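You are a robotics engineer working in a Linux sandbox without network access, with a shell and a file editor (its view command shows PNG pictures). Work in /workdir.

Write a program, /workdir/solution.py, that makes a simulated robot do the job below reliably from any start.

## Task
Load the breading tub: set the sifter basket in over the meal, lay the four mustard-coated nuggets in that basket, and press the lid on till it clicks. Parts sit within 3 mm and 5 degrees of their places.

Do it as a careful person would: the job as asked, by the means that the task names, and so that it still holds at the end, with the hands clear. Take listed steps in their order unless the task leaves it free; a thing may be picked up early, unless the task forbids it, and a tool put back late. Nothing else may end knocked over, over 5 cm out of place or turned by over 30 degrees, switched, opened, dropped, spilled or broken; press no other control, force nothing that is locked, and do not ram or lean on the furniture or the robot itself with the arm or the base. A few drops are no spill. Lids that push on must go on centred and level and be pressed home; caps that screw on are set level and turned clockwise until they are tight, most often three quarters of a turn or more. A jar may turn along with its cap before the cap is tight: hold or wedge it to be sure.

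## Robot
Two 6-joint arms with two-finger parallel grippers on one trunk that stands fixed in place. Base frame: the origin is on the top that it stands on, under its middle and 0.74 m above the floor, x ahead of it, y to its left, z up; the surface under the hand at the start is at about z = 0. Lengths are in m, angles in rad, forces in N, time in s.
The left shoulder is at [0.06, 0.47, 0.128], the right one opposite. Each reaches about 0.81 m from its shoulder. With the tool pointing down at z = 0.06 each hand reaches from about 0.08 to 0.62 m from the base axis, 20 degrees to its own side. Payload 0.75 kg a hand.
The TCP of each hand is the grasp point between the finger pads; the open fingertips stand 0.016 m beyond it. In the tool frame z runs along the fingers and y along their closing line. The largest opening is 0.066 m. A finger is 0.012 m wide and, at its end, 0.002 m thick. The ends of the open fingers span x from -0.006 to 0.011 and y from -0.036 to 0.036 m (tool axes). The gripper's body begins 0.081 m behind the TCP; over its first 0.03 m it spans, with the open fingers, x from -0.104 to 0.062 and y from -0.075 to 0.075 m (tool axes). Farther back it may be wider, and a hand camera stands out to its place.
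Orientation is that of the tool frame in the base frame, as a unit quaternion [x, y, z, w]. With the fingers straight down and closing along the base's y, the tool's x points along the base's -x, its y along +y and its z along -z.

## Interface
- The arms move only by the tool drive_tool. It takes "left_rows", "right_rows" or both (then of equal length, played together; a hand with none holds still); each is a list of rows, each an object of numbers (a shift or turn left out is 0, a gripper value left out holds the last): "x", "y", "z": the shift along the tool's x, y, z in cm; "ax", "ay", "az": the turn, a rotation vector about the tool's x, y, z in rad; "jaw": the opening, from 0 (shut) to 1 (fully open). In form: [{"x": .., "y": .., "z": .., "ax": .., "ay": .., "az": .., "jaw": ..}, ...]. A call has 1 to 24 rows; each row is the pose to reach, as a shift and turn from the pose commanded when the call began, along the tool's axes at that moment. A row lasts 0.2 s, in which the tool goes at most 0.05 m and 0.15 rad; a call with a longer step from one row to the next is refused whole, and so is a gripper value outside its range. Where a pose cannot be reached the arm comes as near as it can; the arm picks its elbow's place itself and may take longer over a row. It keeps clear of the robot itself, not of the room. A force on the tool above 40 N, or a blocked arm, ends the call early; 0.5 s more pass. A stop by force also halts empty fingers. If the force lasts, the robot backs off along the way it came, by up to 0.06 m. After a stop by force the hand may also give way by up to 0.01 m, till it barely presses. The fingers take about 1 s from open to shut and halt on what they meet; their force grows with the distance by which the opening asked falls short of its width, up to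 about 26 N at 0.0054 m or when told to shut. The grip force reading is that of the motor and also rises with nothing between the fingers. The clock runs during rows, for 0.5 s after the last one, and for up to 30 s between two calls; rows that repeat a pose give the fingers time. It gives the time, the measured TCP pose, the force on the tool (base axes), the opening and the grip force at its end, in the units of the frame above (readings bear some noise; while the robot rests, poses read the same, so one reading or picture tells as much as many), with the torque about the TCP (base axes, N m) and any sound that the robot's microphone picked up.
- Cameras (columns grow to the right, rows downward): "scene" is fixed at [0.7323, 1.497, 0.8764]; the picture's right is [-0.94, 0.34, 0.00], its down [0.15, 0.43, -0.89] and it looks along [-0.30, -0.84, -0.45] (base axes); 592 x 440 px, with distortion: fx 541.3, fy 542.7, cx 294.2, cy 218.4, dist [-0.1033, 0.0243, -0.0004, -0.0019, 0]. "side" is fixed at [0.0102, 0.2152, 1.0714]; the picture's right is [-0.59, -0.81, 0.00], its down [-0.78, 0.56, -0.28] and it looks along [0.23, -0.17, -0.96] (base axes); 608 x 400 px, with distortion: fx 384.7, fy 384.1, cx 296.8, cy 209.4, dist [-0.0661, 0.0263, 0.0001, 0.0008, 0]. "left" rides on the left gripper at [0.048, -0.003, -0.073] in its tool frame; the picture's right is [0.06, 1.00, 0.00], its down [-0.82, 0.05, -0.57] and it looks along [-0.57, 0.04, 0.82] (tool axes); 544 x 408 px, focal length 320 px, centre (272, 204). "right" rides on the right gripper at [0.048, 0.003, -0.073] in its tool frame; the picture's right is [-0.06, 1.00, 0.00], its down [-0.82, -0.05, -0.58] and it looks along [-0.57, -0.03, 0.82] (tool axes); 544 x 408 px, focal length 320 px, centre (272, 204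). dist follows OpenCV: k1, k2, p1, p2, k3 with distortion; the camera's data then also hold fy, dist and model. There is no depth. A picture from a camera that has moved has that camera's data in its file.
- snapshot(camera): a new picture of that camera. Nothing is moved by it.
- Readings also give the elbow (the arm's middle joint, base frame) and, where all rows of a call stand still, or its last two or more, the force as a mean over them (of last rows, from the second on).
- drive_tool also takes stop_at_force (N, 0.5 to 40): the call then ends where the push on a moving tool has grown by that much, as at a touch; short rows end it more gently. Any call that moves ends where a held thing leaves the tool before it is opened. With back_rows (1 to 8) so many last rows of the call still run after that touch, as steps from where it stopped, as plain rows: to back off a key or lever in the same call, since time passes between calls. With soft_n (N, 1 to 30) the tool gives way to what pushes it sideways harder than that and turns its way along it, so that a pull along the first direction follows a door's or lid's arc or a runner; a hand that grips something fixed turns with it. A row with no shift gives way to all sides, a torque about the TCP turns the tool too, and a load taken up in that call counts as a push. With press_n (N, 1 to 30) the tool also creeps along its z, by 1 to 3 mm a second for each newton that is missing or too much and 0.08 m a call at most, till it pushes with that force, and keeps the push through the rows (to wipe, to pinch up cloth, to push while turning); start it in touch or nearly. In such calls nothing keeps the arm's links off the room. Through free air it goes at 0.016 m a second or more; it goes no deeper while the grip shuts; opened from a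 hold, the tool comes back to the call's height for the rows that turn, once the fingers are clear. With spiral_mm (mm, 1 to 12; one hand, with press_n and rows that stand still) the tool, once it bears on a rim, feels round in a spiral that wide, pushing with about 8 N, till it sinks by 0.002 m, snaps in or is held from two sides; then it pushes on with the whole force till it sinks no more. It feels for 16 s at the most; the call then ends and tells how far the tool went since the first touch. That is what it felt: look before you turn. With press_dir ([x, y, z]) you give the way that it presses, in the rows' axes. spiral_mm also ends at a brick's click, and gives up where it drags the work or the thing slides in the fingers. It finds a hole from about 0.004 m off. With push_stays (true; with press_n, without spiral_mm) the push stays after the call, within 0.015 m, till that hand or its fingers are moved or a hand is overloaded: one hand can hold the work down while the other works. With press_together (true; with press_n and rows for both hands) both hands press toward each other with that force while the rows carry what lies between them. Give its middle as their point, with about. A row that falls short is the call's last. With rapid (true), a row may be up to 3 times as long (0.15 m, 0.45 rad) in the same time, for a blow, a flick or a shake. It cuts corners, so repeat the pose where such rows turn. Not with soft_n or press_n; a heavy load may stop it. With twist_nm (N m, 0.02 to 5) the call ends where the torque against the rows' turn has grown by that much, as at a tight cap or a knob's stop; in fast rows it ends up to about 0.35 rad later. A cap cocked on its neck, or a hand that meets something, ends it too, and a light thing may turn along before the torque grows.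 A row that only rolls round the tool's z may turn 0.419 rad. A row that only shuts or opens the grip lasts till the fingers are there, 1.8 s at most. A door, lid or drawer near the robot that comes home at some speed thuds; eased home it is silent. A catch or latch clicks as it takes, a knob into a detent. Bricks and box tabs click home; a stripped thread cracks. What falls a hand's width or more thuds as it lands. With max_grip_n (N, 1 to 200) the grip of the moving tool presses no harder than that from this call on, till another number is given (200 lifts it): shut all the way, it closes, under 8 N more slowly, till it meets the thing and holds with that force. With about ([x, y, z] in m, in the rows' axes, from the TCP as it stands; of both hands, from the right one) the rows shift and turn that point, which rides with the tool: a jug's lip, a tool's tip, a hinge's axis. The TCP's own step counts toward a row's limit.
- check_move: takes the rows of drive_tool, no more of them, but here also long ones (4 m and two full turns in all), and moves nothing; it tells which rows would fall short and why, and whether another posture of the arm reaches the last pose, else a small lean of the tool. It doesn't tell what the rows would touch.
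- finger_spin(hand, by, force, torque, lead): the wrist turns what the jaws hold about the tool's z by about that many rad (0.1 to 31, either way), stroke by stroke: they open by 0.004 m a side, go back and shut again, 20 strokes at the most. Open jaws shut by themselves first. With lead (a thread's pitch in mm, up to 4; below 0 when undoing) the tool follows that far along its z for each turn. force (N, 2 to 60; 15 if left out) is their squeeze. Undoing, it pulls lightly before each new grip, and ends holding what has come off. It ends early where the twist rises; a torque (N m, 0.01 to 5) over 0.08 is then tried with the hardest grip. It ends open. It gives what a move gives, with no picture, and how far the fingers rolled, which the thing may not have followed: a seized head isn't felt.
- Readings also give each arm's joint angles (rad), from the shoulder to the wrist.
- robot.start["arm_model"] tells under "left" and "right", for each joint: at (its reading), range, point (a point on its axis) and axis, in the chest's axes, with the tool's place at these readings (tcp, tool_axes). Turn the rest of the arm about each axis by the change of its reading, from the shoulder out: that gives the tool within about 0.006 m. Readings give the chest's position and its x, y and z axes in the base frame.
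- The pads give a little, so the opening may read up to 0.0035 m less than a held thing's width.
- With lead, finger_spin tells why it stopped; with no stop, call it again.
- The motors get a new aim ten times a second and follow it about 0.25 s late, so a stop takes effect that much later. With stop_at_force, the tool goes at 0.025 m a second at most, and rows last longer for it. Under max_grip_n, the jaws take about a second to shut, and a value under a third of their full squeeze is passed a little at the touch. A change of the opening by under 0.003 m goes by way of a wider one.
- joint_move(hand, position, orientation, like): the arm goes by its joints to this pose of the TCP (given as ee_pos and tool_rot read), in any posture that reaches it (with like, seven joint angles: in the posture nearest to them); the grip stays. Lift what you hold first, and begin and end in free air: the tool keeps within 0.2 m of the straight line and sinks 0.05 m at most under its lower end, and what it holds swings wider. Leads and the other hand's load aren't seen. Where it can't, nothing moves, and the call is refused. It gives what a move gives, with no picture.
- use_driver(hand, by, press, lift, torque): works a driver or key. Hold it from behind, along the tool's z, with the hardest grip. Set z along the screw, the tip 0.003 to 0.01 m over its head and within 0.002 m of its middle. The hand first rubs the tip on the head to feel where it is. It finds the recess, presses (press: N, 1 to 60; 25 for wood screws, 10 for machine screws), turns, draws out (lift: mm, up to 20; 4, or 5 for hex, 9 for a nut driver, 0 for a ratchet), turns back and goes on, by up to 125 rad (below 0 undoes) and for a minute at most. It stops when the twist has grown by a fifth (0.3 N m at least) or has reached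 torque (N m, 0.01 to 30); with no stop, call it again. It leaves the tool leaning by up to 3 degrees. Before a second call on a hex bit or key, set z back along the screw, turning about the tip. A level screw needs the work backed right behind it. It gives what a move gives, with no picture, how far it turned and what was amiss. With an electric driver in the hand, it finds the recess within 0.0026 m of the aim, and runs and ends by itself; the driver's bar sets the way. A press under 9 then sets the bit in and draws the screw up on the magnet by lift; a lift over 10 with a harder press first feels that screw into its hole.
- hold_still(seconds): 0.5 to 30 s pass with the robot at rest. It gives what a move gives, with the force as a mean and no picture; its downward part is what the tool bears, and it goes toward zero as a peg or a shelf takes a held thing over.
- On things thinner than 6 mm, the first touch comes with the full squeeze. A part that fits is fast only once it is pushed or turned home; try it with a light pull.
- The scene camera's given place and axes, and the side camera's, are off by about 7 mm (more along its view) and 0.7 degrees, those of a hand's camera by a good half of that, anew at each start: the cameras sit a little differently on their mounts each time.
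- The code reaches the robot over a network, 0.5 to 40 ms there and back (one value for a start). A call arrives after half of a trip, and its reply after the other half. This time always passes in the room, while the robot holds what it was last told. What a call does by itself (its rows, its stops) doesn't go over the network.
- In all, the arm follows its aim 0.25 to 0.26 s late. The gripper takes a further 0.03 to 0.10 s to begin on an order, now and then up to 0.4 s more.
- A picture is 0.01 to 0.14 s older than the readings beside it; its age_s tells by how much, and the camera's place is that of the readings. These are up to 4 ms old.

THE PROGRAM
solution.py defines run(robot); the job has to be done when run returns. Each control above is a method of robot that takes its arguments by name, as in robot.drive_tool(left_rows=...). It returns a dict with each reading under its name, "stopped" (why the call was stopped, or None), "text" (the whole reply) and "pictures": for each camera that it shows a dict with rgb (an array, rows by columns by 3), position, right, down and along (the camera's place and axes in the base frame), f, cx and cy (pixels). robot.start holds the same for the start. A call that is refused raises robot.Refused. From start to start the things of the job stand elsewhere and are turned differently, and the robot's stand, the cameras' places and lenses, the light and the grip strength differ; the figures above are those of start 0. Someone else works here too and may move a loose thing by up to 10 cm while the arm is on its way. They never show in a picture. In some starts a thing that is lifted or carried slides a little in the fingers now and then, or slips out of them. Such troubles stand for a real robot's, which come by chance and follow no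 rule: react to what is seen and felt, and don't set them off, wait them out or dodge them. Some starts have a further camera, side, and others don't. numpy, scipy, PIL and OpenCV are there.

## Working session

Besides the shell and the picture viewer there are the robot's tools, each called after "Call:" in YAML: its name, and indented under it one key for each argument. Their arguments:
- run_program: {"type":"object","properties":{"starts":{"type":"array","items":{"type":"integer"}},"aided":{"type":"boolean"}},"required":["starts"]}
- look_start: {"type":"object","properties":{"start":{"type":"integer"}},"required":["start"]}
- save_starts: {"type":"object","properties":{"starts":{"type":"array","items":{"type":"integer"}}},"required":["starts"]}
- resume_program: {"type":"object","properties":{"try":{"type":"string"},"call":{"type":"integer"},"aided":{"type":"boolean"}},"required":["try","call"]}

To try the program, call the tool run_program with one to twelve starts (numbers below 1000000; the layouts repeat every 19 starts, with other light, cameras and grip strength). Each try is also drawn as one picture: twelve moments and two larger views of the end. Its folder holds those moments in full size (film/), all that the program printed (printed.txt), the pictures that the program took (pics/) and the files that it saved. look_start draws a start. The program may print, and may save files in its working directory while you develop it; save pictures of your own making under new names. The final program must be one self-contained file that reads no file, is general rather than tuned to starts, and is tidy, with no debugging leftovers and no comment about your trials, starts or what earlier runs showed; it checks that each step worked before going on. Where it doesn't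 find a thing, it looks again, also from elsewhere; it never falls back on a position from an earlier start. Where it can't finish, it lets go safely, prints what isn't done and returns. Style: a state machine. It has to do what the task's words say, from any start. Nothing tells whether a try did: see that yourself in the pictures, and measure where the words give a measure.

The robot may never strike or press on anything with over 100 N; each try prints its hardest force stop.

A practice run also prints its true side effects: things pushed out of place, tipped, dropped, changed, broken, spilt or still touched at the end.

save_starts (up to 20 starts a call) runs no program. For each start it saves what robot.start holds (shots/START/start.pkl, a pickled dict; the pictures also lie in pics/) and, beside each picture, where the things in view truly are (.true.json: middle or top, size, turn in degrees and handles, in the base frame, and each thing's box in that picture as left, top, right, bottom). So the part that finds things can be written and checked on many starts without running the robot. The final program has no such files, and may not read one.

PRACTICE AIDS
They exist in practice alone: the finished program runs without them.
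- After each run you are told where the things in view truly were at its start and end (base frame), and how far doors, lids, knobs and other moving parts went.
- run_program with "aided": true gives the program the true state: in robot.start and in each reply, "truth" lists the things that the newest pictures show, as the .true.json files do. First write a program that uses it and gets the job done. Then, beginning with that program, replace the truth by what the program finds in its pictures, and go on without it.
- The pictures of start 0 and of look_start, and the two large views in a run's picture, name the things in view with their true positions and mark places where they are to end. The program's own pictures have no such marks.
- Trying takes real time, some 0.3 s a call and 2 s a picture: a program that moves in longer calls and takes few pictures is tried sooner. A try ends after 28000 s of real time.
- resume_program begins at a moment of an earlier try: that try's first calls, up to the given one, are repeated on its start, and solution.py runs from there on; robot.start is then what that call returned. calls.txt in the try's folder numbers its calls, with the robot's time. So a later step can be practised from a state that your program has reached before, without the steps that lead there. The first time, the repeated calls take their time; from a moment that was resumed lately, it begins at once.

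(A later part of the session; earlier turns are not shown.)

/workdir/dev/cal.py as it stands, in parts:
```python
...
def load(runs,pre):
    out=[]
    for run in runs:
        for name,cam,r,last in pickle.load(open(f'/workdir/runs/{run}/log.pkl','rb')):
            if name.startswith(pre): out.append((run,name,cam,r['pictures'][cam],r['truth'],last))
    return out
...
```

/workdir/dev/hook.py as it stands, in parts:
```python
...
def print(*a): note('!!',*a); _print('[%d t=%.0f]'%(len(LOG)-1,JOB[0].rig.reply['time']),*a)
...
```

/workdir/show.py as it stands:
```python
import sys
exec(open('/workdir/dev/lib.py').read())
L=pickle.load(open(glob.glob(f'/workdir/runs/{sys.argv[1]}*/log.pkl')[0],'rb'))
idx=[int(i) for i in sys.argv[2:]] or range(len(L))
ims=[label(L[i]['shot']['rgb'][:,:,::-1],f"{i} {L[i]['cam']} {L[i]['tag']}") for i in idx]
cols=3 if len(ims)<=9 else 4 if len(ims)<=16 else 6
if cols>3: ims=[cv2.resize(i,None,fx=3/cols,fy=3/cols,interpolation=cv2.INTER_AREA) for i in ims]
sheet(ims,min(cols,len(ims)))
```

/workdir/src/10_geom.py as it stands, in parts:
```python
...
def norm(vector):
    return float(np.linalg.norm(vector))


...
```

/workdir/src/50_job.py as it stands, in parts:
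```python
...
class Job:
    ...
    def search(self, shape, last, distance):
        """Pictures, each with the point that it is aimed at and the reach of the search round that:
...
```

```bash
cd /workdir; cat src/35_food.py src/40_plan.py; head -c 6000 runs/018_start63/trace.txt
```

```text
# ---------------------------------------------------------------- nuggets and their dish

@dataclass(frozen=True)
class Outline:
    """A flat thing seen from above: a tapered superellipse at a height over its foot."""
    half_length: float
    half_width: float
    power: float
    taper: float
    height: float

    def points(self, count=60, grow=0.0):
        angles = np.linspace(0, 2 * np.pi, count, endpoint=False)
        circle = np.array([np.cos(angles), np.sin(angles)])
        x, y = circle / np.linalg.norm(circle, self.power, axis=0)
        return np.c_[x * (self.half_length + grow), y * (self.half_width * (1 - self.taper * x) + grow), 0 * x]

    def stencil(self, heading, cell, grow):
        size = int((np.hypot(self.half_length, self.half_width) + 0.008) / cell)
        corners = (self.points(grow=grow) @ turn(UP * heading).T)[:, :2] / cell + size
        blank = np.zeros((2 * size + 1,) * 2, np.uint8)
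        return cv2.fillPoly(blank, [np.int32(corners * 16)], 255, cv2.LINE_AA, 4).astype(np.float32)

    def band(self, heading, cell, inner, outer):
        """Weights that sum to one over a band along the outline."""
        weights = self.stencil(heading, cell, outer) - self.stencil(heading, cell, inner)
        return weights / weights.sum()


@dataclass
class Spot:
    """Where a flat thing lies, and how well its outline matched."""
    foot: np.ndarray
    heading: float
    score: float


NUGGET = Outline(0.0287, 0.0163, 3.4, 0.22, 0.0105)
DISH = Outline(0.1025, 0.1025, 10.0, 0.0, 0.028)


def best_spots(grid, responses, headings, threshold, spacing):
    """The peaks of a stack of responses, one for each heading, best first."""
    best = responses.max(0)
    peaks = np.argwhere((best == ndimage.maximum_filter(best, spacing)) & (best > threshold))
    spots = [Spot(grid[r, c], headings[responses[:, r, c].argmax()], best[r, c]) for r, c in peaks]
    return sorted(spots, key=lambda spot: -spot.score)


def nugget_cues(colours, shown, cell):
    """From a plan view: where mustard coat shows, and the light and shade that flat smears lack.

    Nuggets hold less blue than the table. The smears in the dish hold none, but hardly show in red."""
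    red, green, blue = colours.transpose(2, 0, 1)
    blueness = blue / (green + 1)
    blueness /= np.median(np.r_[blueness[shown & (blueness > 0.6) & (blueness < 0.85)], 0.72])
    warm = shown & (red > 1.05 * green) & (red < 1.9 * green) & (green > 35)
    coat = warm * np.interp(blueness, [0.12, 0.26, 0.6, 0.95], [0, 1, 1, 0])
    glare = cv2.morphologyEx(np.uint8(colours.min(2) > 215), cv2.MORPH_OPEN, disc(2))
    valid = np.float32(shown & (cv2.dilate(glare, disc(2)) == 0))
    layers = np.dstack([np.log(red + 8), np.minimum(blueness, 1.1), valid]) * valid[..., None]
    blurred = cv2.GaussianBlur(layers, (0, 0), 0.006 / cell)
    shade, tint, _ = ((layers - blurred / (blurred[..., 2:] + 1e-4)) * valid[..., None]).transpose(2, 0, 1)
    fringe = (cv2.dilate(np.uint8(warm & (blueness < 0.15)), disc(int(0.005 / cell))) > 0) & (np.abs(tint) > 0.15)
    stain = np.median(np.r_[shade[fringe] / tint[fringe], [-0.04] * 50])
    return np.float32(coat), np.float32(np.clip((shade - stain * tint) / 0.1, -1, 1))


def find_nuggets(picture, centre, half, heading=None, smears=True):
    """The nuggets within half of centre, which lies on what they rest on; best match first."""
    cell, turns = (0.001, 72) if half < 0.15 else (0.0015, 24)
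    headings = np.linspace(-np.pi, np.pi, turns, endpoint=False)
    if heading is not None:
        headings = heading + np.linspace(-0.12, 0.12, 5)
    grid, pixels = picture.plan_view(centre + NUGGET.height * UP, half + 0.04, cell)
    colours = picture.sample(cv2.GaussianBlur(picture.rgb, (0, 0), 0.7).astype(np.float32), pixels)
    coat, relief = nugget_cues(colours, picture.shows(pixels, True), cell)
    core = disc(int(0.0135 / cell))
    likely = (cv2.filter2D(coat, -1, core / core.sum()) > 0.35) & (np.abs(grid - centre)[..., :2].max(-1) < half)
    cue, edge = (relief + 0.6 * coat, -0.001) if smears else (1.4 * cv2.morphologyEx(coat, cv2.MORPH_CLOSE, disc(2)), 0.001)
    kernels = [NUGGET.band(turned, cell, -0.014, edge - 0.001) - NUGGET.band(turned, cell, edge, edge + 0.0035)
               for turned in headings]
    responses = np.array([likely * cv2.filter2D(cue, -1, kernel) for kernel in kernels])
    spots = []
    for spot in best_spots(grid - NUGGET.height * UP, responses, headings, 0.55, int(0.04 / cell)):
        if all(apart(spot.foot, other.foot) > 0.028 for other in spots):
            spots.append(spot)
    return spots


def dish_matches(picture, centre, half, headings, focus=None):
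    """How well the dark line of the glass dish's rim shows, for each heading and each place round centre."""
    cell = 0.0015
    grid, pixels = picture.plan_view(at_height(centre, DISH.height), half + 0.125, cell)
    shade = picture.sample(cv2.GaussianBlur(np.log(picture.rgb[..., 0] + np.float32(8)), (0, 0), 0.6), pixels)
    line = np.minimum(cv2.morphologyEx(shade, cv2.MORPH_BLACKHAT, disc(3)) / 0.2, 1)
    line *= ndimage.binary_erosion(picture.shows(pixels), iterations=2)
    if focus is not None:
        line *= np.interp(radius_from(grid, focus), [0.06, 0.12], [2.5, 1])
    kernels = [2 * DISH.band(turned, cell, -0.0025, 0.0025) - 2 * DISH.band(turned, cell, -0.008, 0.008)
               for turned in headings]
    responses = np.array([cv2.filter2D(line, -1, kernel, borderType=cv2.BORDER_CONSTANT) for kernel in kernels])
    return grid - DISH.height * UP, responses


def find_dish(picture, centre, half):
    """The dish in a picture that shows most of its rim, or None."""
    headings = np.arange(-0.78, 0.78, 0.03)
    spots = best_spots(*dish_matches(picture, centre, half, headings), headings, 0.3, 9)
    return spots[0] if spots else None


def refit_dish(picture, dish, focus):
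    """The known dish in this picture, which may show little of it, fitted best near focus."""
    turns = np.arange(-4, 5) * 0.02
    grid, responses = dish_matches(picture, dish.foot, 0.025, dish.heading + turns, focus)
    responses -= 150 * radius_from(grid, dish.foot) ** 2 + 5 * turns[:, None, None] ** 2
    return best_spots(grid, responses, dish.heading + turns, -1.0, 9)[0]


# ---------------------------------------------------------------- room for the hand

PAD_X, TIP_Z = 0.0027, 0.0165         # the middle of the pads and their ends, in the tool's axes
CAMERA = np.array([0.048, 0.0, -0.073])
BODY = np.array([[x, y, -0.075] for x in (-0.036, 0.036) for y in (-0.08, -0.04, 0.0, 0.04, 0.08)]
                + [[x, y, z] for x, z in ((0.068, -0.075), (-0.07, -0.075), (-0.11, -0.075), (-0.136, -0.11),
                                          (-0.136, -0.16), (-0.04, -0.2), (0.04, -0.2)) for y in (-0.03, 0.03)])
BASKET_FLOOR, BASKET_INNER, POST = 0.004, 0.0785, 0.0115


def leaning(heading, lean):
    return tool_frame(heading, lean * level(heading)[:2])


def vantage(target, distance, slant, heading, ahead):
    """The tool's pose that shows target from slant off the vertical, ahead (rad) of the fingers."""
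    frame = leaning(heading, slant - ahead)
    return target - distance * (np.sin(slant) * level(heading) - np.cos(slant) * UP) - frame @ CAMERA, frame


def hand_points(opening):
    """Points on the outside of the hand, in the tool's axes; the first ten are its fingertips."""
    return np.array([[PAD_X + across * (0.005 + 0.21 * rise),
                      side * (opening / 2 + outer * min(0.002 + 0.36 * rise, 0.026)), TIP_Z - rise]
                     for rise in (0, 0.006, 0.012, 0.018, 0.024, 0.032, 0.04, 0.05, 0.065, 0.08)
                     for side in (1, -1) for across, outer in ((1, 0), (1, 1), (0, 1), (-1, 1), (-1, 0))]
                    + BODY.tolist())


def off_cylinder(points, centre, radius, top):
    return np.maximum(radius_from(points, centre) - radius, points[..., 2] - top)


def off_box(points, spot, half_length, half_width, corner):
    """How far points lie outside a rounded rectangle, seen from above."""
    beyond = np.abs((points - spot.foot) @ turn(UP * spot.heading))[..., :2] - [half_length, half_width] + corner
    return np.linalg.norm(np.maximum(beyond, 0), axis=-1) + np.minimum(beyond.max(-1), 0) - corner


def off_nugget(points, nugget):
    return np.maximum(off_box(points, nugget, 0.029, 0.017, 0.012), points[..., 2] - nugget.foot[2] - 0.021)


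def beyond_rim(points, dish):
    return off_box(points, dish, DISH.half_length, DISH.half_width, 0.024)


def off_dish(points, dish, target):
    """Distance from the dish's flared wall, for points that have to stay on the target's side of it."""
    beyond, below = beyond_rim(points, dish), DISH.height - points[..., 2]
    inside = beyond_rim(target, dish) < 0
    return np.maximum(-beyond - 0.003 - 0.45 * below if inside else beyond - 0.004, -below)


def off_robot(points, arm):
    """Distance from the arm's own base and from the mast."""
    posts = ((arm.shoulder, 0.11, 0.085), (arm.shoulder, 0.078, 0.115), (np.zeros(3), 0.06, 2.0))
    return np.min([off_cylinder(points, *post) for post in posts], axis=0)


def off_far_side(points, target):
    """The far side of the table isn't mapped, so the hand keeps from reaching low there, but at its target."""
    limit = np.maximum(0.45, target[0] + 0.04 - np.maximum(np.abs(points[..., 1] - target[1]) - 0.075, 0))
    return np.maximum(limit + 0.6 * points[..., 2] - points[..., 0], points[..., 2] - 0.21)


def tightness(clearance, wanted):
    return (np.maximum(wanted - clearance, 0) / 0.003) ** 2


@dataclass
class Reach:
    """A planned pose of a hand."""
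    cost: float
    position: np.ndarray
    frame: np.ndarray
    opening: float
    clearance: float

    def back(self, distance):
        return self.position - distance * self.frame[:, 2]

    def resembles(self, other):
        return apart(self.position, other.position) < 0.03 and abs(self.frame[:, 1] @ other.frame[:, 1]) > 0.93


def nugget_grasps(arm, nugget, room):
    """Ways to take a nugget across or end to end, cheapest first; room gives the clearance of points."""
    ways = []
    across = itertools.product((0, 2), (0, 0.2, -0.2, 0.4, -0.4), (0.066, 0.056, 0.048, 0.042))
    for quarter, twist, opening in [*across, (1, 0, 0.066), (3, 0, 0.066)]:
        heading = nugget.heading + quarter * np.pi / 2 + twist
        play = (opening - (0.056 if quarter % 2 else 0.03 + 0.012 * abs(twist))) / 2
        slides = np.array([0.0] if quarter % 2 else [-0.003, -0.01, 0.004])
        hand = hand_points(opening) - [PAD_X, 0, 0]
        for pitch, roll in itertools.product(np.arange(-4, 5) * 0.17, (0, 0.12, -0.12)):
            frame = tool_frame(heading, (pitch * level(heading) + roll * level(heading + np.pi / 2))[:2])
            points = hand @ frame.T
            lift = (0.004 - NUGGET.height - points[:10, 2].min()) / frame[2, 2]
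            middles = nugget.foot + NUGGET.height * UP + np.outer(slides, level(nugget.heading)) + lift * frame[:, 2]
            for slide, middle, clearance in zip(slides, middles, room(middles[:, None] + points).min(1)):
                cost = (tightness(clearance, 0.011 if quarter % 2 else 0.009) + tightness(play, 0.011) / 2 + (pitch / 0.4) ** 2
                        + (roll / 0.11) ** 2 + (twist / 0.25) ** 2 + ((slide + 0.003) / 0.008) ** 2
                        + (wrap(heading - arm.azimuth(middle)) / 2.2) ** 2 + 4 * (quarter % 2)
                        + 10 * (OPENING - opening))
                ways.append(Reach(cost, middle - PAD_X * frame[:, 0], frame, opening, clearance))
    return sorted(ways, key=lambda way: way.cost)


def roomier_shifts(nugget, hand, room):
    """Shifts along the table that make room to take a nugget across, best first; the hand's points go along."""
    shifts = np.array([level(angle) * length for angle in np.arange(36) * np.pi / 18
                       for length in np.geomspace(0.015, 0.1, 10)])
    grasps = []
    for heading, pitch in itertools.product(nugget.heading + np.array([0, np.pi]), (0.0, 0.3, -0.3)):
        across = nugget.foot + 0.022 * UP + hand_points(0.06) @ leaning(heading, pitch).T
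        grasps.append(tightness(room(across + shifts[:, None]).min(1), 0.011) + (pitch / 0.4) ** 2)
    costs = np.min(grasps, axis=0) + np.linalg.norm(shifts, axis=1) / 0.015
    moving = np.r_[nugget.foot + NUGGET.height * UP + NUGGET.points(20) @ turn(UP * nugget.heading).T, hand]
    wanted = np.minimum(room(moving), 0.005)
    for share in (0.25, 0.5, 0.75, 1.0):
        costs += 4 * tightness(room(moving + share * shifts[:, None]), wanted).max(1)
    return shifts[np.argsort(costs)]


def free_quarters(nuggets, first):
    """Bearings of the basket's empty quarters; the nuggets in it set how the quarters lie."""
    taken = np.array([bearing(nugget.foot) for nugget in nuggets])
    quarters = (np.angle(np.exp(4j * taken).sum()) / 4 if nuggets else first) + np.arange(4) * np.pi / 2
    gaps = np.array([np.abs(wrap(taken - quarter)).min(initial=np.pi) for quarter in quarters])
    return quarters[gaps >= min(0.7, gaps.max())]


def nugget_places(held, opening, outward, quarters, headings, nuggets, wall):
    """Ways to lay the held nugget in the basket, cheapest first, from the middle of the basket's foot.

    held is the nugget's middle and axes in the tool's axes, outward the bearing away from the arm's
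    shoulder and wall the middle of the tub's foot."""
    middle, axes = held
    body = np.r_[NUGGET.points(20), NUGGET.points(10, -0.007) - NUGGET.height * UP] @ axes.T
    points = np.r_[body, hand_points(opening) - middle]
    spots = [(quarter, offset, level(quarter + offset) * radius) for quarter in quarters
             for offset in (0, 0.15, -0.15) for radius in np.arange(0.041, 0.053, 0.0015)]
    quarter, offset, middles = map(np.array, zip(*spots))
    ways = []
    for heading, upright, lean in itertools.product(headings, (0, 0.6), (0, 0.12, 0.24, 0.36, 0.5)):
        frame = turn(UP * heading) @ axes.T
        frame = turn(upright * turn_vector(aligning(frame[:, 2], -UP))) @ frame
        frame = turn(-lean * level(outward + np.pi / 2)) @ frame
        turned = points @ frame.T
        middles[:, 2] = BASKET_FLOOR + 0.004 - turned[:40, 2].min()
        cloud = middles[:, None] + turned
        radii, heights = radius_from(cloud, np.zeros(3)), cloud[..., 2]
        room = [off_cylinder(cloud, np.zeros(3), POST, BASKET.height), np.maximum(BASKET_INNER - radii, heights - 0.028),
                np.maximum(RIM_INNER - radius_from(cloud, wall), heights - wall[2] - RIM_Z)]
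        clearance = np.min(room + [off_nugget(cloud, nugget) + 0.002 for nugget in nuggets], axis=(0, 2))
        stray = np.abs(wrap(np.arctan2(cloud[:, :20, 1], cloud[:, :20, 0]) - quarter[:, None])).max(1)
        costs = (tightness(clearance, 0.009) + (offset / 0.15) ** 2 + (np.maximum(stray - 0.7, 0) / 0.1) ** 2
                 + (angle_between(frame @ axes[:, 2], UP) / 0.22) ** 2
                 + (wrap(heading_and_lean(frame)[0] - outward) / 2.2) ** 2)
        ways += [Reach(costs[i], middles[i] - frame @ middle, frame, opening, clearance[i])
                 for i in np.argsort(costs)[:40]]
    return sorted(ways, key=lambda way: way.cost)


def overlook(place):
    """A point high over a place in the basket, drawn back till the basket's middle is in the camera's view."""
    above = place.position + 0.09 * UP
    eye, sight = above + place.frame @ CAMERA, place.frame @ [-0.2, 0.0, 1.0]
    ahead = level(heading_and_lean(place.frame)[0])
    return above - max((eye - sight * eye[2] / sight[2]) @ ahead, 0.0) * ahead
GET_READY t=0 cpu 2
ASSESS t=8 cpu 2
   [2] tub [311.4 -67.9   1.4] 0.00 []
   [3] tub [314.9 -72.9  -1.9] 0.00 []
TAKE_BASKET t=14 cpu 3
   [4] locate basket [241.2 179.    8.4] tilt 1.9 s1.00 n640
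   [5] take_round basket [243.1 181.7  10.6] tilt 1.9 s0.86 n365
   [6] take_round basket [245.  183.    9.5] tilt 2.0 s0.79 n339
   [6] lower left short 0.0 miss [-0.3  1.1 -1.4] [-1.2  1.4  0.5]
   [6] grip left 20.3 32.7
SET_BASKET t=36 cpu 5
   [7] watch_tub tub [314.  -72.1   9.5] tilt 3.5 s0.73 n183
   [7] watched [314.  -72.1   9.5] tilt 3.5 25
   [8] basket seen [ 10.8  18.8 119.4] tilt 1.7 s0.89 true [ 10.  15. 120.] 2
   [9] basket seen [  0.8  -3.5 106.8] tilt 0.2 s0.90 true [  0.  -5. 110.] 0
   [10] basket seen [ 2.5 -9.6 74.7] tilt 10.9 s0.92 true [ 1. -2. 59.] 11
!! SET_BASKET: the tub has moved
RECOVER t=61 cpu 11
SET_BASKET t=67 cpu 11
   [12] watch_tub tub [314.2 -77.7   7.5] tilt 3.4 s0.76 n192
   [12] watched [314.2 -77.7   7.5] tilt 3.4 25
   [13] servo basket none
!! SET_BASKET: the held basket isn't to be seen
RECOVER t=78 cpu 16
SET_BASKET t=87 cpu 16
   [14] watch_tub tub [311.3 -68.3  11.5] tilt 3.1 s0.80 n194
   [14] watched [311.3 -68.3  11.5] tilt 3.1 26
   [15] servo basket none
!! SET_BASKET: the held basket isn't to be seen
RECOVER t=99 cpu 21
SET_BASKET t=108 cpu 22
   [16] watch_tub tub [313.4 -76.3   7.7] tilt 3.2 s0.75 n187
   [16] watched [313.4 -76.3   7.7] tilt 3.2 24
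   [17] servo basket none
!! SET_BASKET: the held basket isn't to be seen
RECOVER t=119 cpu 27
SET_BASKET t=129 cpu 27
   [18] watch_tub tub [313.7 -77.6   8. ] tilt 3.3 s0.74 n185
   [18] watched [313.7 -77.6   8. ] tilt 3.3 25
   [19] servo basket none
!! SET_BASKET: the held basket isn't to be seen
RECOVER t=139 cpu 32
SET_BASKET t=148 cpu 32
   [20] watch_tub tub [311.  -68.   11.5] tilt 3.1 s0.79 n198
   [20] watched [311.  -68.   11.5] tilt 3.1 26
   [21] servo basket none
!! SET_BASKET: the held basket isn't to be seen
RECOVER t=160 cpu 37
SET_BASKET t=169 cpu 37
   [22] watch_tub tub [314.1 -77.    7.7] tilt 3.2 s0.74 n186
   [22] watched [314.1 -77.    7.7] tilt 3.2 24
   [23] servo basket none
!! SET_BASKET: the held basket isn't to be seen
RECOVER t=181 cpu 42
SET_BASKET t=189 cpu 42
   [24] watch_tub tub [314.1 -78.9   7.1] tilt 3.3 s0.71 n180
   [24] watched [314.1 -78.9   7.1] tilt 3.3 26
   [25] servo basket none
!! SET_BASKET: the held basket isn't to be seen
RECOVER t=202 cpu 49
SET_BASKET t=211 cpu 49
   [26] watch_tub tub [311.9 -68.2  11.3] tilt 3.1 s0.83 n204
   [26] watched [311.9 -68.2  11.3] tilt 3.1 26
   [27] servo basket none
!! SET_BASKET: the held basket isn't to be seen
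RECOVER t=223 cpu 54
SET_BASKET t=231 cpu 54
   [28] watch_tub tub [313.4 -76.9   7.8] tilt 3.2 s0.75 n189
   [28] watched [313.4 -76.9   7.8] tilt 3.2 24
   [29] servo basket none
!! SET_BASKET: the held basket isn't to be seen
RECOVER t=243 cpu 59
SET_BASKET t=252 cpu 59
   [30] watch_tub tub [313.3 -77.5   7.6] tilt 3.2 s0.72 n181
   [30] watched [313.3 -77.5   7.6] tilt 3.2 25
   [31] servo basket none
!! SET_BASKET: the held basket isn't to be seen
RECOVER t=262 cpu 65
SET_BASKET t=272 cpu 65
   [32] watch_tub tub [311.7 -69.1  10.7] tilt 3.0 s0.81 n200
   [32] watched [311.7 -69.1  10.7] tilt 3.0 26
   [33] servo basket none
!! SET_BASKET: the held basket isn't to be seen
RECOVER t=283 cpu 70
SET_BASKET t=292 cpu 70
   [34] watch_tub tub [313.7 -76.9   7.9] tilt 3.4 s0.76 n191
   [34] watched [313.7 -76.9   7.9] tilt 3.4 25
   [35] servo basket none
!! SET_BASKET: the held basket isn't to be seen
RECOVER t=304 cpu 75
SET_BASKET t=313 cpu 75
   [36] watch_tub tub [313.1 -77.4   7.4] tilt 3.4 s0.73 n182
   [36] watched [313.1 -77.4   7.4] tilt 3.4 25
   [37] servo basket none
!! SET_BASKET: the held basket isn't to be seen
RECOVER t=323 cpu 81
SET_BASKET t=333 cpu 81
   [38] watch_tub tub [312.7 -69.3  11.4] tilt 3.2 s0.80 n194
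   [38] watched [312.7 -69.3  11.4] tilt 3.2 26
   [39] servo basket none
!! SET_BASKET: the held basket isn't to be seen
RECOVER t=344 cpu 86
SET_BASKET t=353 cpu 86
   [40] watch_tub tub [313.7 -76.3   8. ] tilt 3.3 s0.74 n186
   [40] watched [313.7 -76.3   8. ] tilt 3.3 24
   [41] servo basket none
!! SET_BASKET: the held basket isn't to be seen
RECOVER t=365 cpu 91
SET_BASKET t=373 cpu 91
   [42] watch_tub tub [314.5 -78.4   7.6] tilt 3.4 s0.73 n184
   [42] watched [314.5 -78.4   7.6] tilt 3.4 25
   [43] servo basket none
!! SET_BASKET: the held basket isn't to be seen
RECOVER t=384 cpu 96
SET_BASKET t=393 cpu 96
   [44] watch_tub tub [311.7 -68.8  11.3] tilt 3.1 s0.80 n187
   [44] watched [311.7 -68.8  11.3] tilt 3.1 25
   [45] servo basket none
!! SET_BASKET: the held basket isn't to be seen
RECOVER t=405 cpu 101
SET_BASKET t=414 cpu 101
   [46] watch_tub tub [313.7 -76.4   8.1] tilt 3.3 s0.76 n189
   [46] watched [313.7 -76.4   8.1] tilt 3.3 24
   [47] servo basket none
!! SET_BASKET: the held basket isn't to be seen
RECOVER t=426 cpu 107
SET_BASKET t=435 cpu 107
   [48] watch_tub tub [313.9 -78.1   7.4] tilt 3.3 s0.74 n185
   [48] watched [313.9 -78.1   7.4] tilt 3.3 25
   [49] servo basket none
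!! SET_BASKET: the held basket isn't to be seen
RECOVER t=445 cpu 112
SET_BASKET t=454 cpu 112
   [50] watch_tub tub [311.7 -69.1  10.8] tilt 3.1 s0.80 n196
   [50] watched [311.7 -69.1  10.8] tilt 3.1 26
   [51] servo basket none
!! SET_BASKET: the held basket isn't to be seen
RECOVER t=466 cpu 117
SET_BASKET t=474 cpu 117
   [52] watch_tub tub [312.8 -76.6   7.9] tilt 3.2 s0.75 n188
   [52] watched [312.8 -76.6   7.9] tilt 3.2 25
   [53] servo basket none
!! SET_BASKET: the held basket isn't to be seen
RECOVER t=486 cpu 122
SET_BASKET t=495 cpu 122
   [54] watch_tub tub [314.5 -77.9   7.5] tilt 3.3 s0.73 n182
   [54] watched [314.5 -77.9   7.5] tilt 3.3 25
   [55] servo basket none
!! SET_BASKET: the held basket isn't to be seen
RECOVER t=506 cpu 126
SET_BASKET t=514 cpu 126
   [56] watch_tub tub [312.  -68.9  11.5] tilt 3.2 s0.78 n189
   [56] watched [312.  -68.9  1
```

```bash
cd /workdir; python show.py 018_start63 7 8 9 10 11 12 13 15 17; tail -c 2500 runs/018_start63/trace.txt
```

```text
6. 38. 99.] 2
   [59] basket seen [-19.6  41.7 107.9] tilt 0.4 s0.92 true [-18.  43. 109.] 0
   [60] basket seen [-21.   42.  108.6] tilt 0.5 s0.90 true [-18.  42. 110.] 0
   [61] basket seen [-19.5  42.3  96.5] tilt 1.1 s0.91 true [-17.  41.  98.] 1
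   [62] basket seen [-19.1  38.7 104.9] tilt 0.4 s0.91 true [-17.  39. 106.] 0
   [63] basket seen [-20.9  42.8 105. ] tilt 0.2 s0.90 true [-19.  43. 106.] 0
   [64] basket seen [-19.   40.9 105.5] tilt 0.2 s0.89 true [-17.  41. 107.] 0
   [65] basket seen [-17.9  38.  104.4] tilt 0.5 s0.92 true [-16.  38. 103.] 0
   [66] basket seen [-16.5  38.4 103.8] tilt 0.3 s0.89 true [-14.  39. 106.] 0
   [67] basket seen [-17.9  41.9 106.2] tilt 0.4 s0.89 true [-16.  42. 108.] 0
   [68] basket seen [-20.   45.8 108. ] tilt 1.1 s0.88 true [-17.  46. 108.] 1
   [69] basket seen [-17.5  40.  108.1] tilt 0.4 s0.90 true [-15.  40. 109.] 1
   [70] basket seen [-16.   35.9 109.8] tilt 1.4 s0.89 true [-14.  37. 108.] 1
   [71] basket seen [-17.4  39.5 105.6] tilt 0.5 s0.92 true [-15.  40. 106.] 0
   [72] basket seen [-20.3  44.3 106.5] tilt 0.1 s0.90 true [-18.  45. 108.] 0
   [73] basket seen [-18.5  43.  107.1] tilt 0.2 s0.89 true [-16.  43. 109.] 0
   [74] basket seen [-19.1  42.1 105.6] tilt 0.5 s0.89 true [-17.  42. 107.] 0
   [75] basket seen [-19.8  42.3 104.3] tilt 0.5 s0.89 true [-18.  42. 105.] 0
   [76] basket seen [-18.3  40.  105.3] tilt 0.2 s0.92 true [-16.  40. 107.] 0
   [77] basket seen [-19.3  39.1 106.4] tilt 0.2 s0.89 true [-17.  40. 108.] 0
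   [78] basket seen [-16.4  38.7 112.4] tilt 0.9 s0.92 true [-14.  39. 111.] 1
   [79] basket seen [-17.2  41.5 105.2] tilt 0.6 s0.90 true [-16.  42. 106.] 1
   [80] basket seen [-20.5  41.6 105.4] tilt 0.4 s0.88 true [-18.  42. 106.] 1
   [81] basket seen [-19.3  42.6 106.6] tilt 0.2 s0.90 true [-16.  43. 108.] 0
   [82] basket seen [-18.2  41.1 105.3] tilt 0.3 s0.92 true [-16.  41. 107.] 0
   [83] basket seen [-18.3  42.1 107.3] tilt 0.1 s0.90 true [-16.  42. 109.] 0
   [84] basket seen [-18.6  41.5 109.6] tilt 0.9 s0.91 true [-17.  42. 110.] 1
   [85] basket seen [-21.   42.8 106.3] tilt 0.3 s0.91 true [-19.  43. 107.] 0
   [86] basket seen [-21.8  45.4 103.7] tilt 0.5 s0.89 true [-19.  45. 105.] 0
!! SET_BASKET: the basket won't line up with the tub
RECOVER t=570 cpu 137
GIVE_UP t=576 cpu 137
!! Not done: set the basket in the tub; lay 4 more nugget(s) in it; press the lid on
   [86] lower left short 15.0 miss [ 1.  -3.4 15. ] [-1.2  0.9  6.8]
WITHDRAW t=594 cpu 137
```

View /workdir/tmp/a.png

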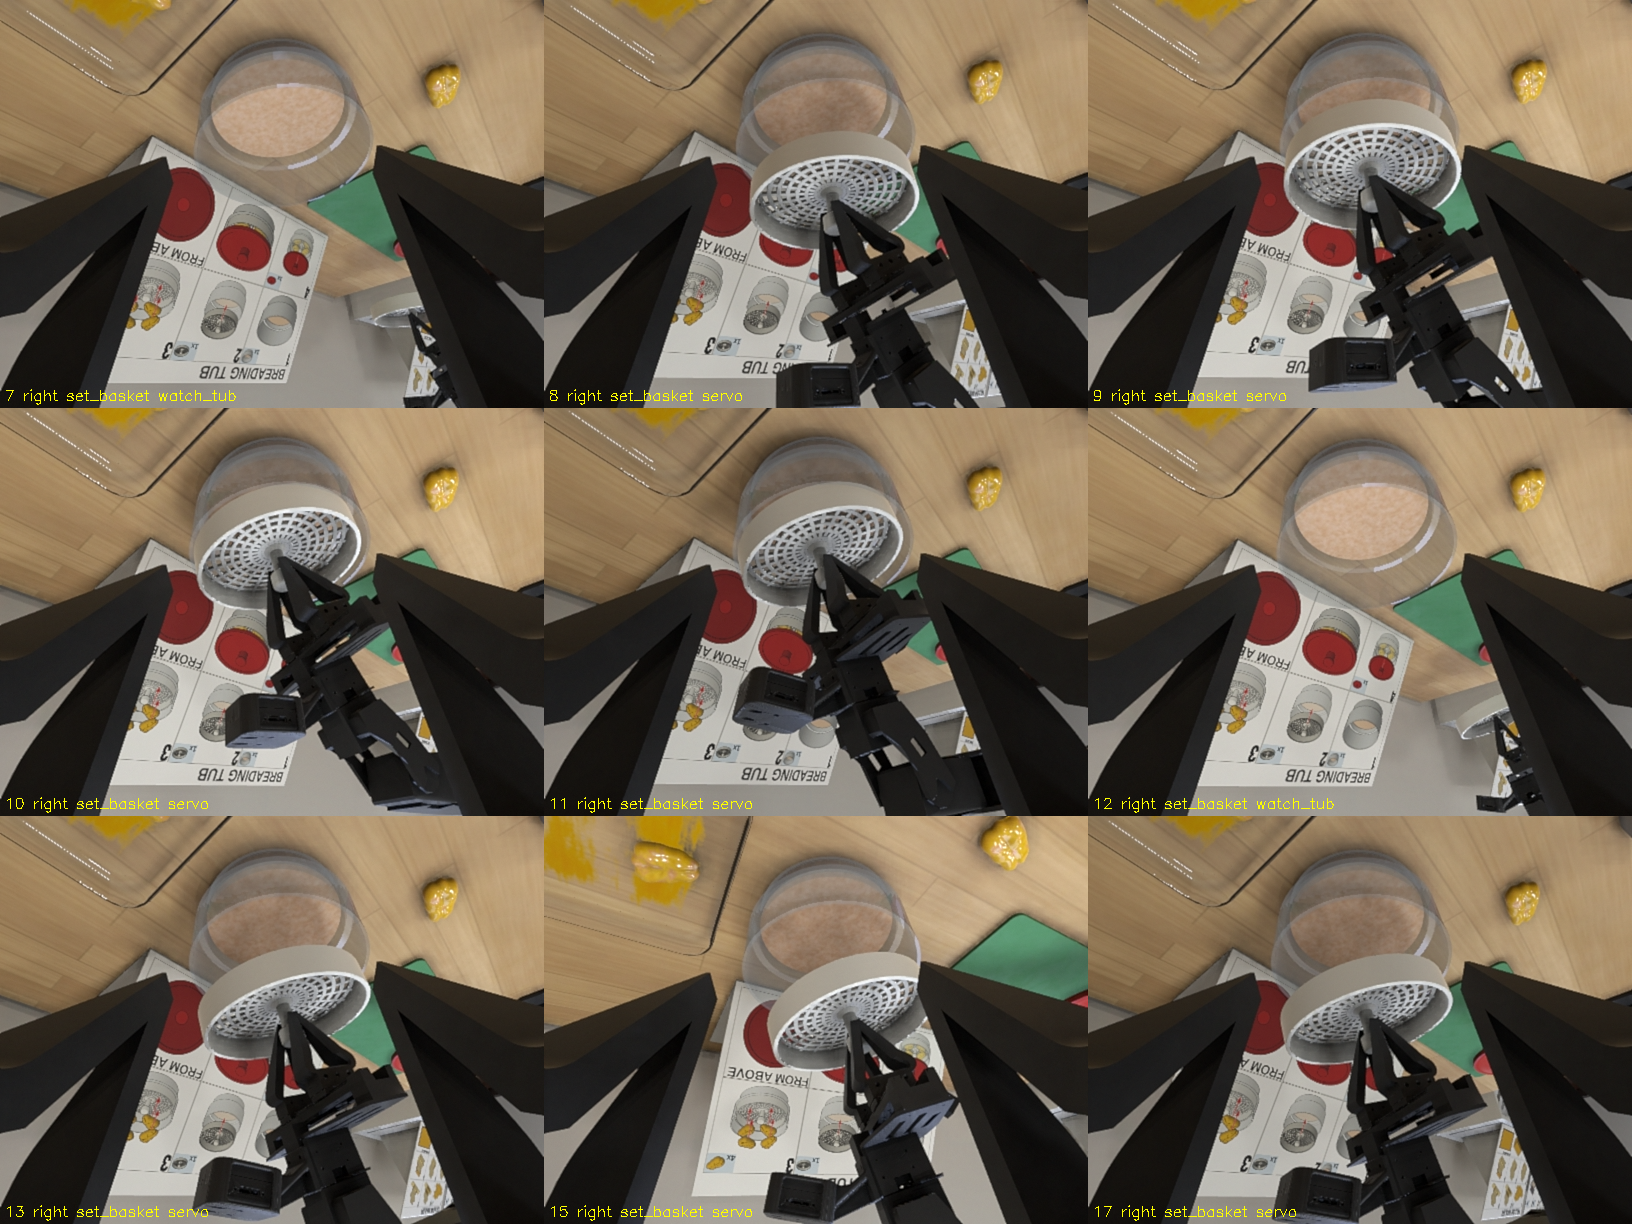

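```bash
cd /workdir; for r in runs/016* runs/017* runs/018*; do echo $r; grep -E "watched|basket seen" $r/trace.txt | head -7 | cut -c1-110; done
```

```text
runs/016_start40
   [8] basket seen [-16.1  -3.3 118.2] tilt 0.8 s0.89 true [-16.  -5. 119.] 1
   [9] basket seen [  0.9   0.5 101.8] tilt 0.5 s0.90 true [  0.  -1. 104.] 0
   [10] basket seen [ 0.7  0.1 70.6] tilt 0.1 s0.90 true [ 0. -1. 72.] 0
   [11] basket seen [-0.2  0.7 54.5] tilt 0.0 s0.91 true [-1.  0. 56.] 0
   [12] basket seen [ 1.9 -0.  46.8] tilt 0.9 s0.90 true [ 1. -1. 48.] 1
   [13] basket seen [-1.4 -1.3 46. ] tilt 0.4 s0.88 true [-2. -2. 48.] 0
   [14] basket seen [-1.4 -1.3 45. ] tilt 0.3 s0.89 true [-2. -2. 47.] 0
runs/016_start43
   [8] basket seen [ -4.7  13.6 115.7] tilt 3.8 s0.86 true [ -5.  11. 112.] 4
   [9] basket seen [ -1.    1.3 104.2] tilt 0.6 s0.89 true [ -1.   0. 105.] 1
   [10] basket seen [-1.1 -0.6 70.3] tilt 0.5 s0.90 true [-2. -2. 72.] 0
   [11] basket seen [-0.4  0.3 54.5] tilt 0.2 s0.90 true [-1. -1. 56.] 0
   [12] basket seen [-1.8  0.1 43.1] tilt 0.3 s0.92 true [-2. -1. 45.] 0
   [13] basket seen [ 1.6  0.1 46.5] tilt 0.6 s0.93 true [ 1. -1. 48.] 1
   [14] basket seen [ 2.1 -1.1 50.8] tilt 0.7 s0.91 true [ 1. -2. 52.] 1
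runs/016_start45
   [8] basket seen [ 10.1  -2.9 124.5] tilt 1.0 s0.85 true [ 11.  -5. 125.] 1
   [9] basket seen [ -1.2   1.2 104.9] tilt 0.6 s0.86 true [ -1.  -1. 106.] 1
   [10] basket seen [-1.4  0.5 71.3] tilt 0.1 s0.87 true [-1. -2. 73.] 0
   [11] basket seen [-0.4 -1.1 53.8] tilt 0.3 s0.89 true [ 0. -3. 56.] 0
   [12] basket seen [-0.6 -0.5 45.8] tilt 0.3 s0.87 true [-1. -3. 48.] 0
   [13] basket seen [-1.6  1.4 37.3] tilt 0.5 s0.87 true [-1. -1. 40.] 0
   [14] basket seen [-0.5 -0.6 40.8] tilt 0.1 s0.86 true [ 0. -3. 44.] 0
runs/016_start47
   [8] basket seen [  5.   -8.  119.9] tilt 1.9 s0.88 true [  4.  -9. 118.] 2
   [9] basket seen [ -1.5  -0.6 105.4] tilt 0.5 s0.91 true [ -2.  -2. 107.] 0
   [10] basket seen [ 1.   0.8 67.2] tilt 0.3 s0.93 true [ 0. -1. 68.] 0
   [11] basket seen [ 2.2 -0.3 54. ] tilt 0.1 s0.91 true [ 2. -2. 55.] 0
   [12] basket seen [ 1.2 -0.1 50.7] tilt 0.1 s0.91 true [ 1. -2. 52.] 0
   [13] basket seen [-1.5 -0.4 47.3] tilt 0.2 s0.89 true [-2. -2. 49.] 0
   [14] basket seen [-0.  -1.2 47.7] tilt 0.3 s0.90 true [-1. -2. 49.] 0
runs/016_start50
   [8] basket seen [-15.4   4.5 119.8] tilt 2.5 s0.86 true [-17.   2. 117.] 2
   [9] basket seen [ -1.9  -1.3 107.1] tilt 0.7 s0.89 true [ -2.  -3. 108.] 1
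   [10] basket seen [-2.   1.7 67.1] tilt 0.9 s0.88 true [-2.  0. 68.] 1
   [11] basket seen [-0.9 -0.1 53.5] tilt 0.5 s0.76 true [-1. -2. 55.] 0
   [12] basket seen [-0.  -0.8 45.7] tilt 0.1 s0.74 true [ 0. -3. 47.] 0
   [13] basket seen [ 0.6 -0.1 39.5] tilt 0.5 s0.74 true [ 1. -2. 40.] 1
   [14] basket seen [ 2.2 -1.9 44.1] tilt 0.4 s0.75 true [ 1. -4. 46.] 0
runs/016_start72
   [8] basket seen [ 11.3   0.6 116.4] tilt 3.0 s0.82 true [ 10.  -1. 114.] 2
   [9] basket seen [ -1.4  -0.4 102.6] tilt 0.5 s0.83 true [ -2.  -1. 104.] 1
   [10] basket seen [ 4.5  1.5 72.2] tilt 0.4 s0.89 true [ 4.  1. 74.] 0
   [11] basket seen [ 4.5  2.4 67.1] tilt 0.1 s0.87 true [ 4.  1. 69.] 0
   [12] basket seen [ 0.4  0.3 67.3] tilt 0.6 s0.87 true [-1. -1. 70.] 0
   [13] basket seen [-0.4 -1.2 56.3] tilt 0.3 s0.86 true [-1. -2. 59.] 0
   [14] basket seen [-0.7 -1.1 45. ] tilt 0.4 s0.87 true [-2. -2. 47.] 0
runs/017_start45
   [11] watched [356.5  11.7  -4.7] tilt 1.6 28
   [12] basket seen [  5.1  -0.9 121.8] tilt 1.8 s0.80 true [  6.  -3. 121.] 2
   [13] basket seen [  1.7  -0.3 102.3] tilt 0.3 s0.82 true [  2.  -2. 104.] 0
   [14] basket seen [ 1.8 -1.9 70.2] tilt 0.4 s0.83 true [ 2. -3. 72.] 0
   [15] basket seen [-0.2 -0.9 54.2] tilt 0.2 s0.87 true [ 0. -2. 57.] 0
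   [16] basket seen [ 0.8 -1.1 45.7] tilt 0.1 s0.87 true [ 1. -3. 48.] 0
   [17] basket seen [-0.1 -1.  40.9] tilt 0.1 s0.85 true [ 0. -3. 44.] 0
runs/017_start55
   [7] watched [ 269.3 -105.4   -0.4] tilt 3.6 26
   [8] basket seen [ 11.7  -8.7 118.8] tilt 1.1 s0.87 true [ 10. -11. 119.] 1
   [9] basket seen [  0.9  -0.8 104.7] tilt 0.3 s0.89 true [  0.  -3. 106.] 0
   [10] basket seen [-0.4  0.3 70.7] tilt 0.3 s0.87 true [-1. -1. 72.] 0
   [11] basket seen [-0.3 -1.1 54.5] tilt 0.2 s0.89 true [-1. -2. 56.] 0
   [12] basket seen [-0.5 -1.2 45.7] tilt 0.4 s0.89 true [-1. -2. 47.] 0
   [13] basket seen [ 1.5  0.2 37.5] tilt 0.5 s0.90 true [ 0. -2. 39.] 1
runs/017_start56
   [7] watched [306.4 -31.7  -3.1] tilt 0.8 28
   [8] basket seen [ -2.9   5.1 116.3] tilt 2.3 s0.87 true [ -4.   3. 115.] 2
   [9] basket seen [ -0.7  -0.7 101.5] tilt 0.8 s0.90 true [ -1.  -2. 102.] 1
   [10] basket seen [ 1.  -3.4 72.7] tilt 0.5 s0.90 true [ 0. -3. 74.] 0
   [11] basket seen [ 1.5 -1.  54. ] tilt 0.5 s0.88 true [ 0. -2. 56.] 0
   [12] basket seen [ 0.2 -2.9 46.5] tilt 0.4 s0.86 true [-1. -3. 49.] 0
   [13] basket seen [ 0.5 -1.8 39.9] tilt 0.2 s0.91 true [ 0. -2. 42.] 0
runs/017_start57
   [7] watched [289.2 -92.1   1.4] tilt 0.4 26
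   [8] basket seen [-15.9  -2.8 118.6] tilt 4.5 s0.90 true [-19.  -3. 113.] 4
   [9] basket seen [ -1.4   0.5 105. ] tilt 0.2 s0.90 true [ -2.  -1. 107.] 0
   [10] basket seen [-2.4 -1.2 71.4] tilt 0.4 s0.90 true [-3. -3. 73.] 0
   [11] basket seen [-0.4 -1.4 53.6] tilt 0.2 s0.91 true [-2. -3. 56.] 0
   [12] basket seen [-0.3 -1.2 45.5] tilt 0.1 s0.92 true [-2. -2. 48.] 0
   [13] basket seen [ 0.5 -1.5 40.5] tilt 0.4 s0.91 true [-1. -3. 42.] 0
runs/017_start61
   [11] watched [ 209.  -101.8   -1.5] tilt 0.9 28
   [12] basket seen [  4.7  14.6 121.5] tilt 6.9 s0.87 true [  7.  11. 112.] 7
   [13] basket seen [  0.3   0.8 103.3] tilt 0.8 s0.89 true [  0.  -1. 105.] 0
   [14] basket seen [ 0.9 -1.2 73.3] tilt 0.4 s0.88 true [ 0. -3. 75.] 1
   [15] basket seen [ 0.3 -1.3 69.2] tilt 0.5 s0.90 true [ 0. -3. 70.] 1
   [16] basket seen [-0.8 -1.1 56.2] tilt 0.6 s0.89 true [-1. -2. 57.] 1
   [17] basket seen [-0.4  0.4 47.2] tilt 0.2 s0.89 true [-1. -1. 49.] 0
runs/017_start65
   [7] watched [267.6 -53.    1.6] tilt 0.4 22
   [8] basket seen [-16.6   2.2 121.2] tilt 3.5 s0.90 true [-16.   4. 118.] 4
   [9] basket seen [ -1.3  -0.8 104.7] tilt 0.5 s0.89 true [ -2.  -1. 105.] 1
   [10] basket seen [-2.6 -0.7 65.9] tilt 0.5 s0.87 true [-4. -1. 67.] 0
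   [11] basket seen [-1.  -0.  53.9] tilt 0.2 s0.89 true [-2.  0. 56.] 0
   [12] basket seen [-0.8 -0.  45.9] tilt 0.1 s0.87 true [-2.  0. 48.] 0
   [13] basket seen [-0.1  0.1 40.9] tilt 0.2 s0.85 true [-1.  0. 43.] 0
runs/018_start58
   [7] watched [355.8  11.8  -1.6] tilt 1.1 0
   [8] basket seen [  3.   -1.4 122.7] tilt 1.1 s0.81 true [  3.  -2. 123.] 1
   [9] basket seen [  0.3   0.3 103.2] tilt 0.4 s0.85 true [  0.   0. 104.] 0
   [10] basket seen [ 0.6  1.1 69.5] tilt 0.4 s0.86 true [ 0.  1. 71.] 0
   [11] basket seen [ 0.4  1.6 53.8] tilt 0.2 s0.86 true [ 0.  1. 56.] 0
   [12] basket seen [ 1.7  0.1 46.5] tilt 0.3 s0.87 true [ 2.  0. 49.] 0
   [13] basket seen [ 0.1 -0.5 45.3] tilt 0.3 s0.91 true [ 0.  0. 47.] 0
runs/018_start60
   [7] watched [ 393.5 -107.8   10.1] tilt 2.2 24
   [8] basket seen [  7.9  13.6 123.2] tilt 0.9 s0.90 true [  7.  12. 123.] 1
   [9] basket seen [  1.9   1.9 109. ] tilt 0.6 s0.90 true [  1.   1. 111.] 0
   [10] basket seen [  0.1   0.6 100.4] tilt 0.2 s0.88 true [  0.   0. 102.] 0
   [11] basket seen [ 1.9 -2.9 74.7] tilt 6.1 s0.90 true [ 0.  0. 65.] 6
   [12] basket seen [ 2.7 -1.5 66.8] tilt 0.6 s0.89 true [ 0. -1. 68.] 1
   [13] basket seen [ 3.3 -1.3 51.6] tilt 0.6 s0.89 true [ 0. -1. 53.] 0
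runs/018_start63
   [7] watched [314.  -72.1   9.5] tilt 3.5 25
   [8] basket seen [ 10.8  18.8 119.4] tilt 1.7 s0.89 true [ 10.  15. 120.] 2
   [9] basket seen [  0.8  -3.5 106.8] tilt 0.2 s0.90 true [  0.  -5. 110.] 0
   [10] basket seen [ 2.5 -9.6 74.7] tilt 10.9 s0.92 true [ 1. -2. 59.] 11
   [12] watched [314.2 -77.7   7.5] tilt 3.4 25
   [14] watched [311.3 -68.3  11.5] tilt 3.1 26
   [16] watched [313.4 -76.3   7.7] tilt 3.2 24
runs/018_start67
   [11] watched [407.3 -29.6   0. ] tilt 1.4 26
   [12] basket seen [ 11.7   3.4 118.7] tilt 2.0 s0.94 true [ 12.   3. 117.] 2
   [13] basket seen [  2.5  -0.5 104.8] tilt 0.4 s0.93 true [  1.  -1. 106.] 0
   [14] basket seen [-0.3  1.7 62.8] tilt 0.9 s0.91 true [-1.  1. 64.] 1
   [15] basket seen [ 1.4 -0.3 55.3] tilt 0.3 s0.93 true [ 0. -1. 56.] 0
   [16] basket seen [ 0.7  0.  46.5] tilt 0.4 s0.90 true [ 0. -1. 48.] 0
   [17] basket seen [-0.2 -0.5 40.3] tilt 0.1 s0.90 true [-1. -1. 42.] 0
runs/018_start68
   [11] watched [ 168.1 -104.7   -5.9] tilt 3.1 25
   [12] basket seen [-22.7  11.7 121.9] tilt 1.3 s0.87 true [-24.  10. 122.] 1
   [13] basket seen [  4.8  -2.4 105.9] tilt 0.2 s0.89 true [  4.  -4. 107.] 0
   [14] basket seen [ -0.4   0.4 106.3] tilt 0.2 s0.90 true [ -2.  -1. 108.] 0
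   [15] basket seen [-0.4  0.9 70.7] tilt 0.2 s0.88 true [-2.  0. 73.] 0
   [16] basket seen [ 0.5 -0.7 54.5] tilt 0.3 s0.89 true [-1. -2. 56.] 0
   [17] basket seen [-2.   0.2 45.3] tilt 0.2 s0.90 true [-3. -1. 47.] 0
runs/018_start70
   [7] watched [260.4  41.   11.2] tilt 3.2 20
   [8] basket seen [ -3.4  20.4 120.2] tilt 0.2 s0.89 true [ -5.  19. 122.] 0
   [9] basket seen [  2.6  -1.8 105. ] tilt 0.4 s0.91 true [  2.  -3. 107.] 0
   [10] basket seen [ -0.8   0.6 104.1] tilt 0.3 s0.91 true [ -2.   0. 106.] 0
   [11] basket seen [ 2.  -0.1 70.7] tilt 0.2 s0.88 true [ 1. -1. 73.] 0
   [12] basket seen [ 0.  -1.4 55.3] tilt 0.1 s0.86 true [-1. -2. 57.] 0
   [13] basket seen [ 0.6 -2.1 46.4] tilt 0.6 s0.85 true [ 0. -3. 48.] 1
runs/018_start71
   [7] watched [247.1 -90.4   8.5] tilt 2.4 25
   [8] basket seen [-11.    4.4 118.9] tilt 3.3 s0.86 true [-12.   3. 116.] 3
   [9] basket seen [ -2.   -1.5 105.5] tilt 0.5 s0.90 true [ -2.  -3. 107.] 0
   [10] basket seen [-0.8 -0.9 73.1] tilt 0.1 s0.87 true [-1. -2. 75.] 0
   [11] basket seen [-0.3  0.1 67.1] tilt 0.1 s0.87 true [-1. -1. 69.] 0
   [12] basket seen [-0.4 -1.1 55.5] tilt 0.4 s0.89 true [-1. -2. 56.] 1
   [13] basket seen [-0.5 -0.1 47.6] tilt 0.3 s0.89 true [-1. -2. 49.] 1
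runs/018_start73
   [7] watched [276.2 -75.5  -6. ] tilt 1.4 26
   [8] basket seen [ -0.2 -10.1 127.9] tilt 4.5 s0.90 true [  0. -10. 121.] 4
   [9] basket seen [  1.1  -1.4 107. ] tilt 0.2 s0.88 true [  1.  -2. 108.] 0
   [10] basket seen [-0.1  1.  70.5] tilt 0.1 s0.89 true [-1.  0. 72.] 0
   [11] basket seen [-0.3 -0.4 54.7] tilt 0.2 s0.91 true [-1. -2. 56.] 0
   [12] basket seen [-1.4 -0.2 43.7] tilt 0.4 s0.90 true [-2. -2. 45.] 0
   [13] basket seen [ 0.3 -0.1 40.7] tilt 0.2 s0.92 true [ 0. -1. 42.] 0
```

```bash
cd /workdir; cat > dev/b1.py <<'E'
import re,glob,pickle,sys
import numpy as np
np.set_printoptions(precision=1,suppress=True,linewidth=200)
rows={}
for d in sorted(sum((glob.glob(f'runs/{n}_*') for n in sys.argv[1:]),[])):
    try: L=pickle.load(open(d+'/log.pkl','rb'))
    except Exception as e: print(d,e); continue
    kind=None; cur=[]
    def flush():
        if len(cur)>=3:
            m=np.median(cur,0); print(d[5:],kind,cam,len(cur),'along,across,up',m[:3],'dist %.0f'%m[3]); rows.setdefault(kind,[]).append(m)
        cur.clear()
    for line in open(d+'/trace.txt'):
        m=re.search(r'watch_tub (tub|basket)',line)
        if m: flush(); w=m[1]
        m=re.search(r'\[(\d+)\] (basket|lid) seen \[(.*?)\] tilt (\S+) .* true \[(.*?)\] (\S+)',line)
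        if m and float(m[4])<1:
            e=L[int(m[1])]; kind=m[2]+' by '+w; cam=e['cam']
            seen=np.array(m[3].split(),float); true=np.array(m[5].split(),float)
            a=e['tub']['foot']-e['shot']['position']; dist=np.linalg.norm(a); a[2]=0; a/=np.linalg.norm(a); b=np.cross([0,0,1],a)
            err=true-seen; cur.append([err@a,err@b,err[2],dist*1e3])
    flush()
    del L
for k,v in rows.items(): print(k,len(v),np.mean(v,0),np.std(v,0))
E
python dev/b1.py 016 017 018
```

```text
Traceback (most recent call last):
  File "/workdir/dev/b1.py", line 18, in <module>
    e=L[int(m[1])]; kind=m[2]+' by '+w; cam=e['cam']
                                     ^
NameError: name 'w' is not defined
```

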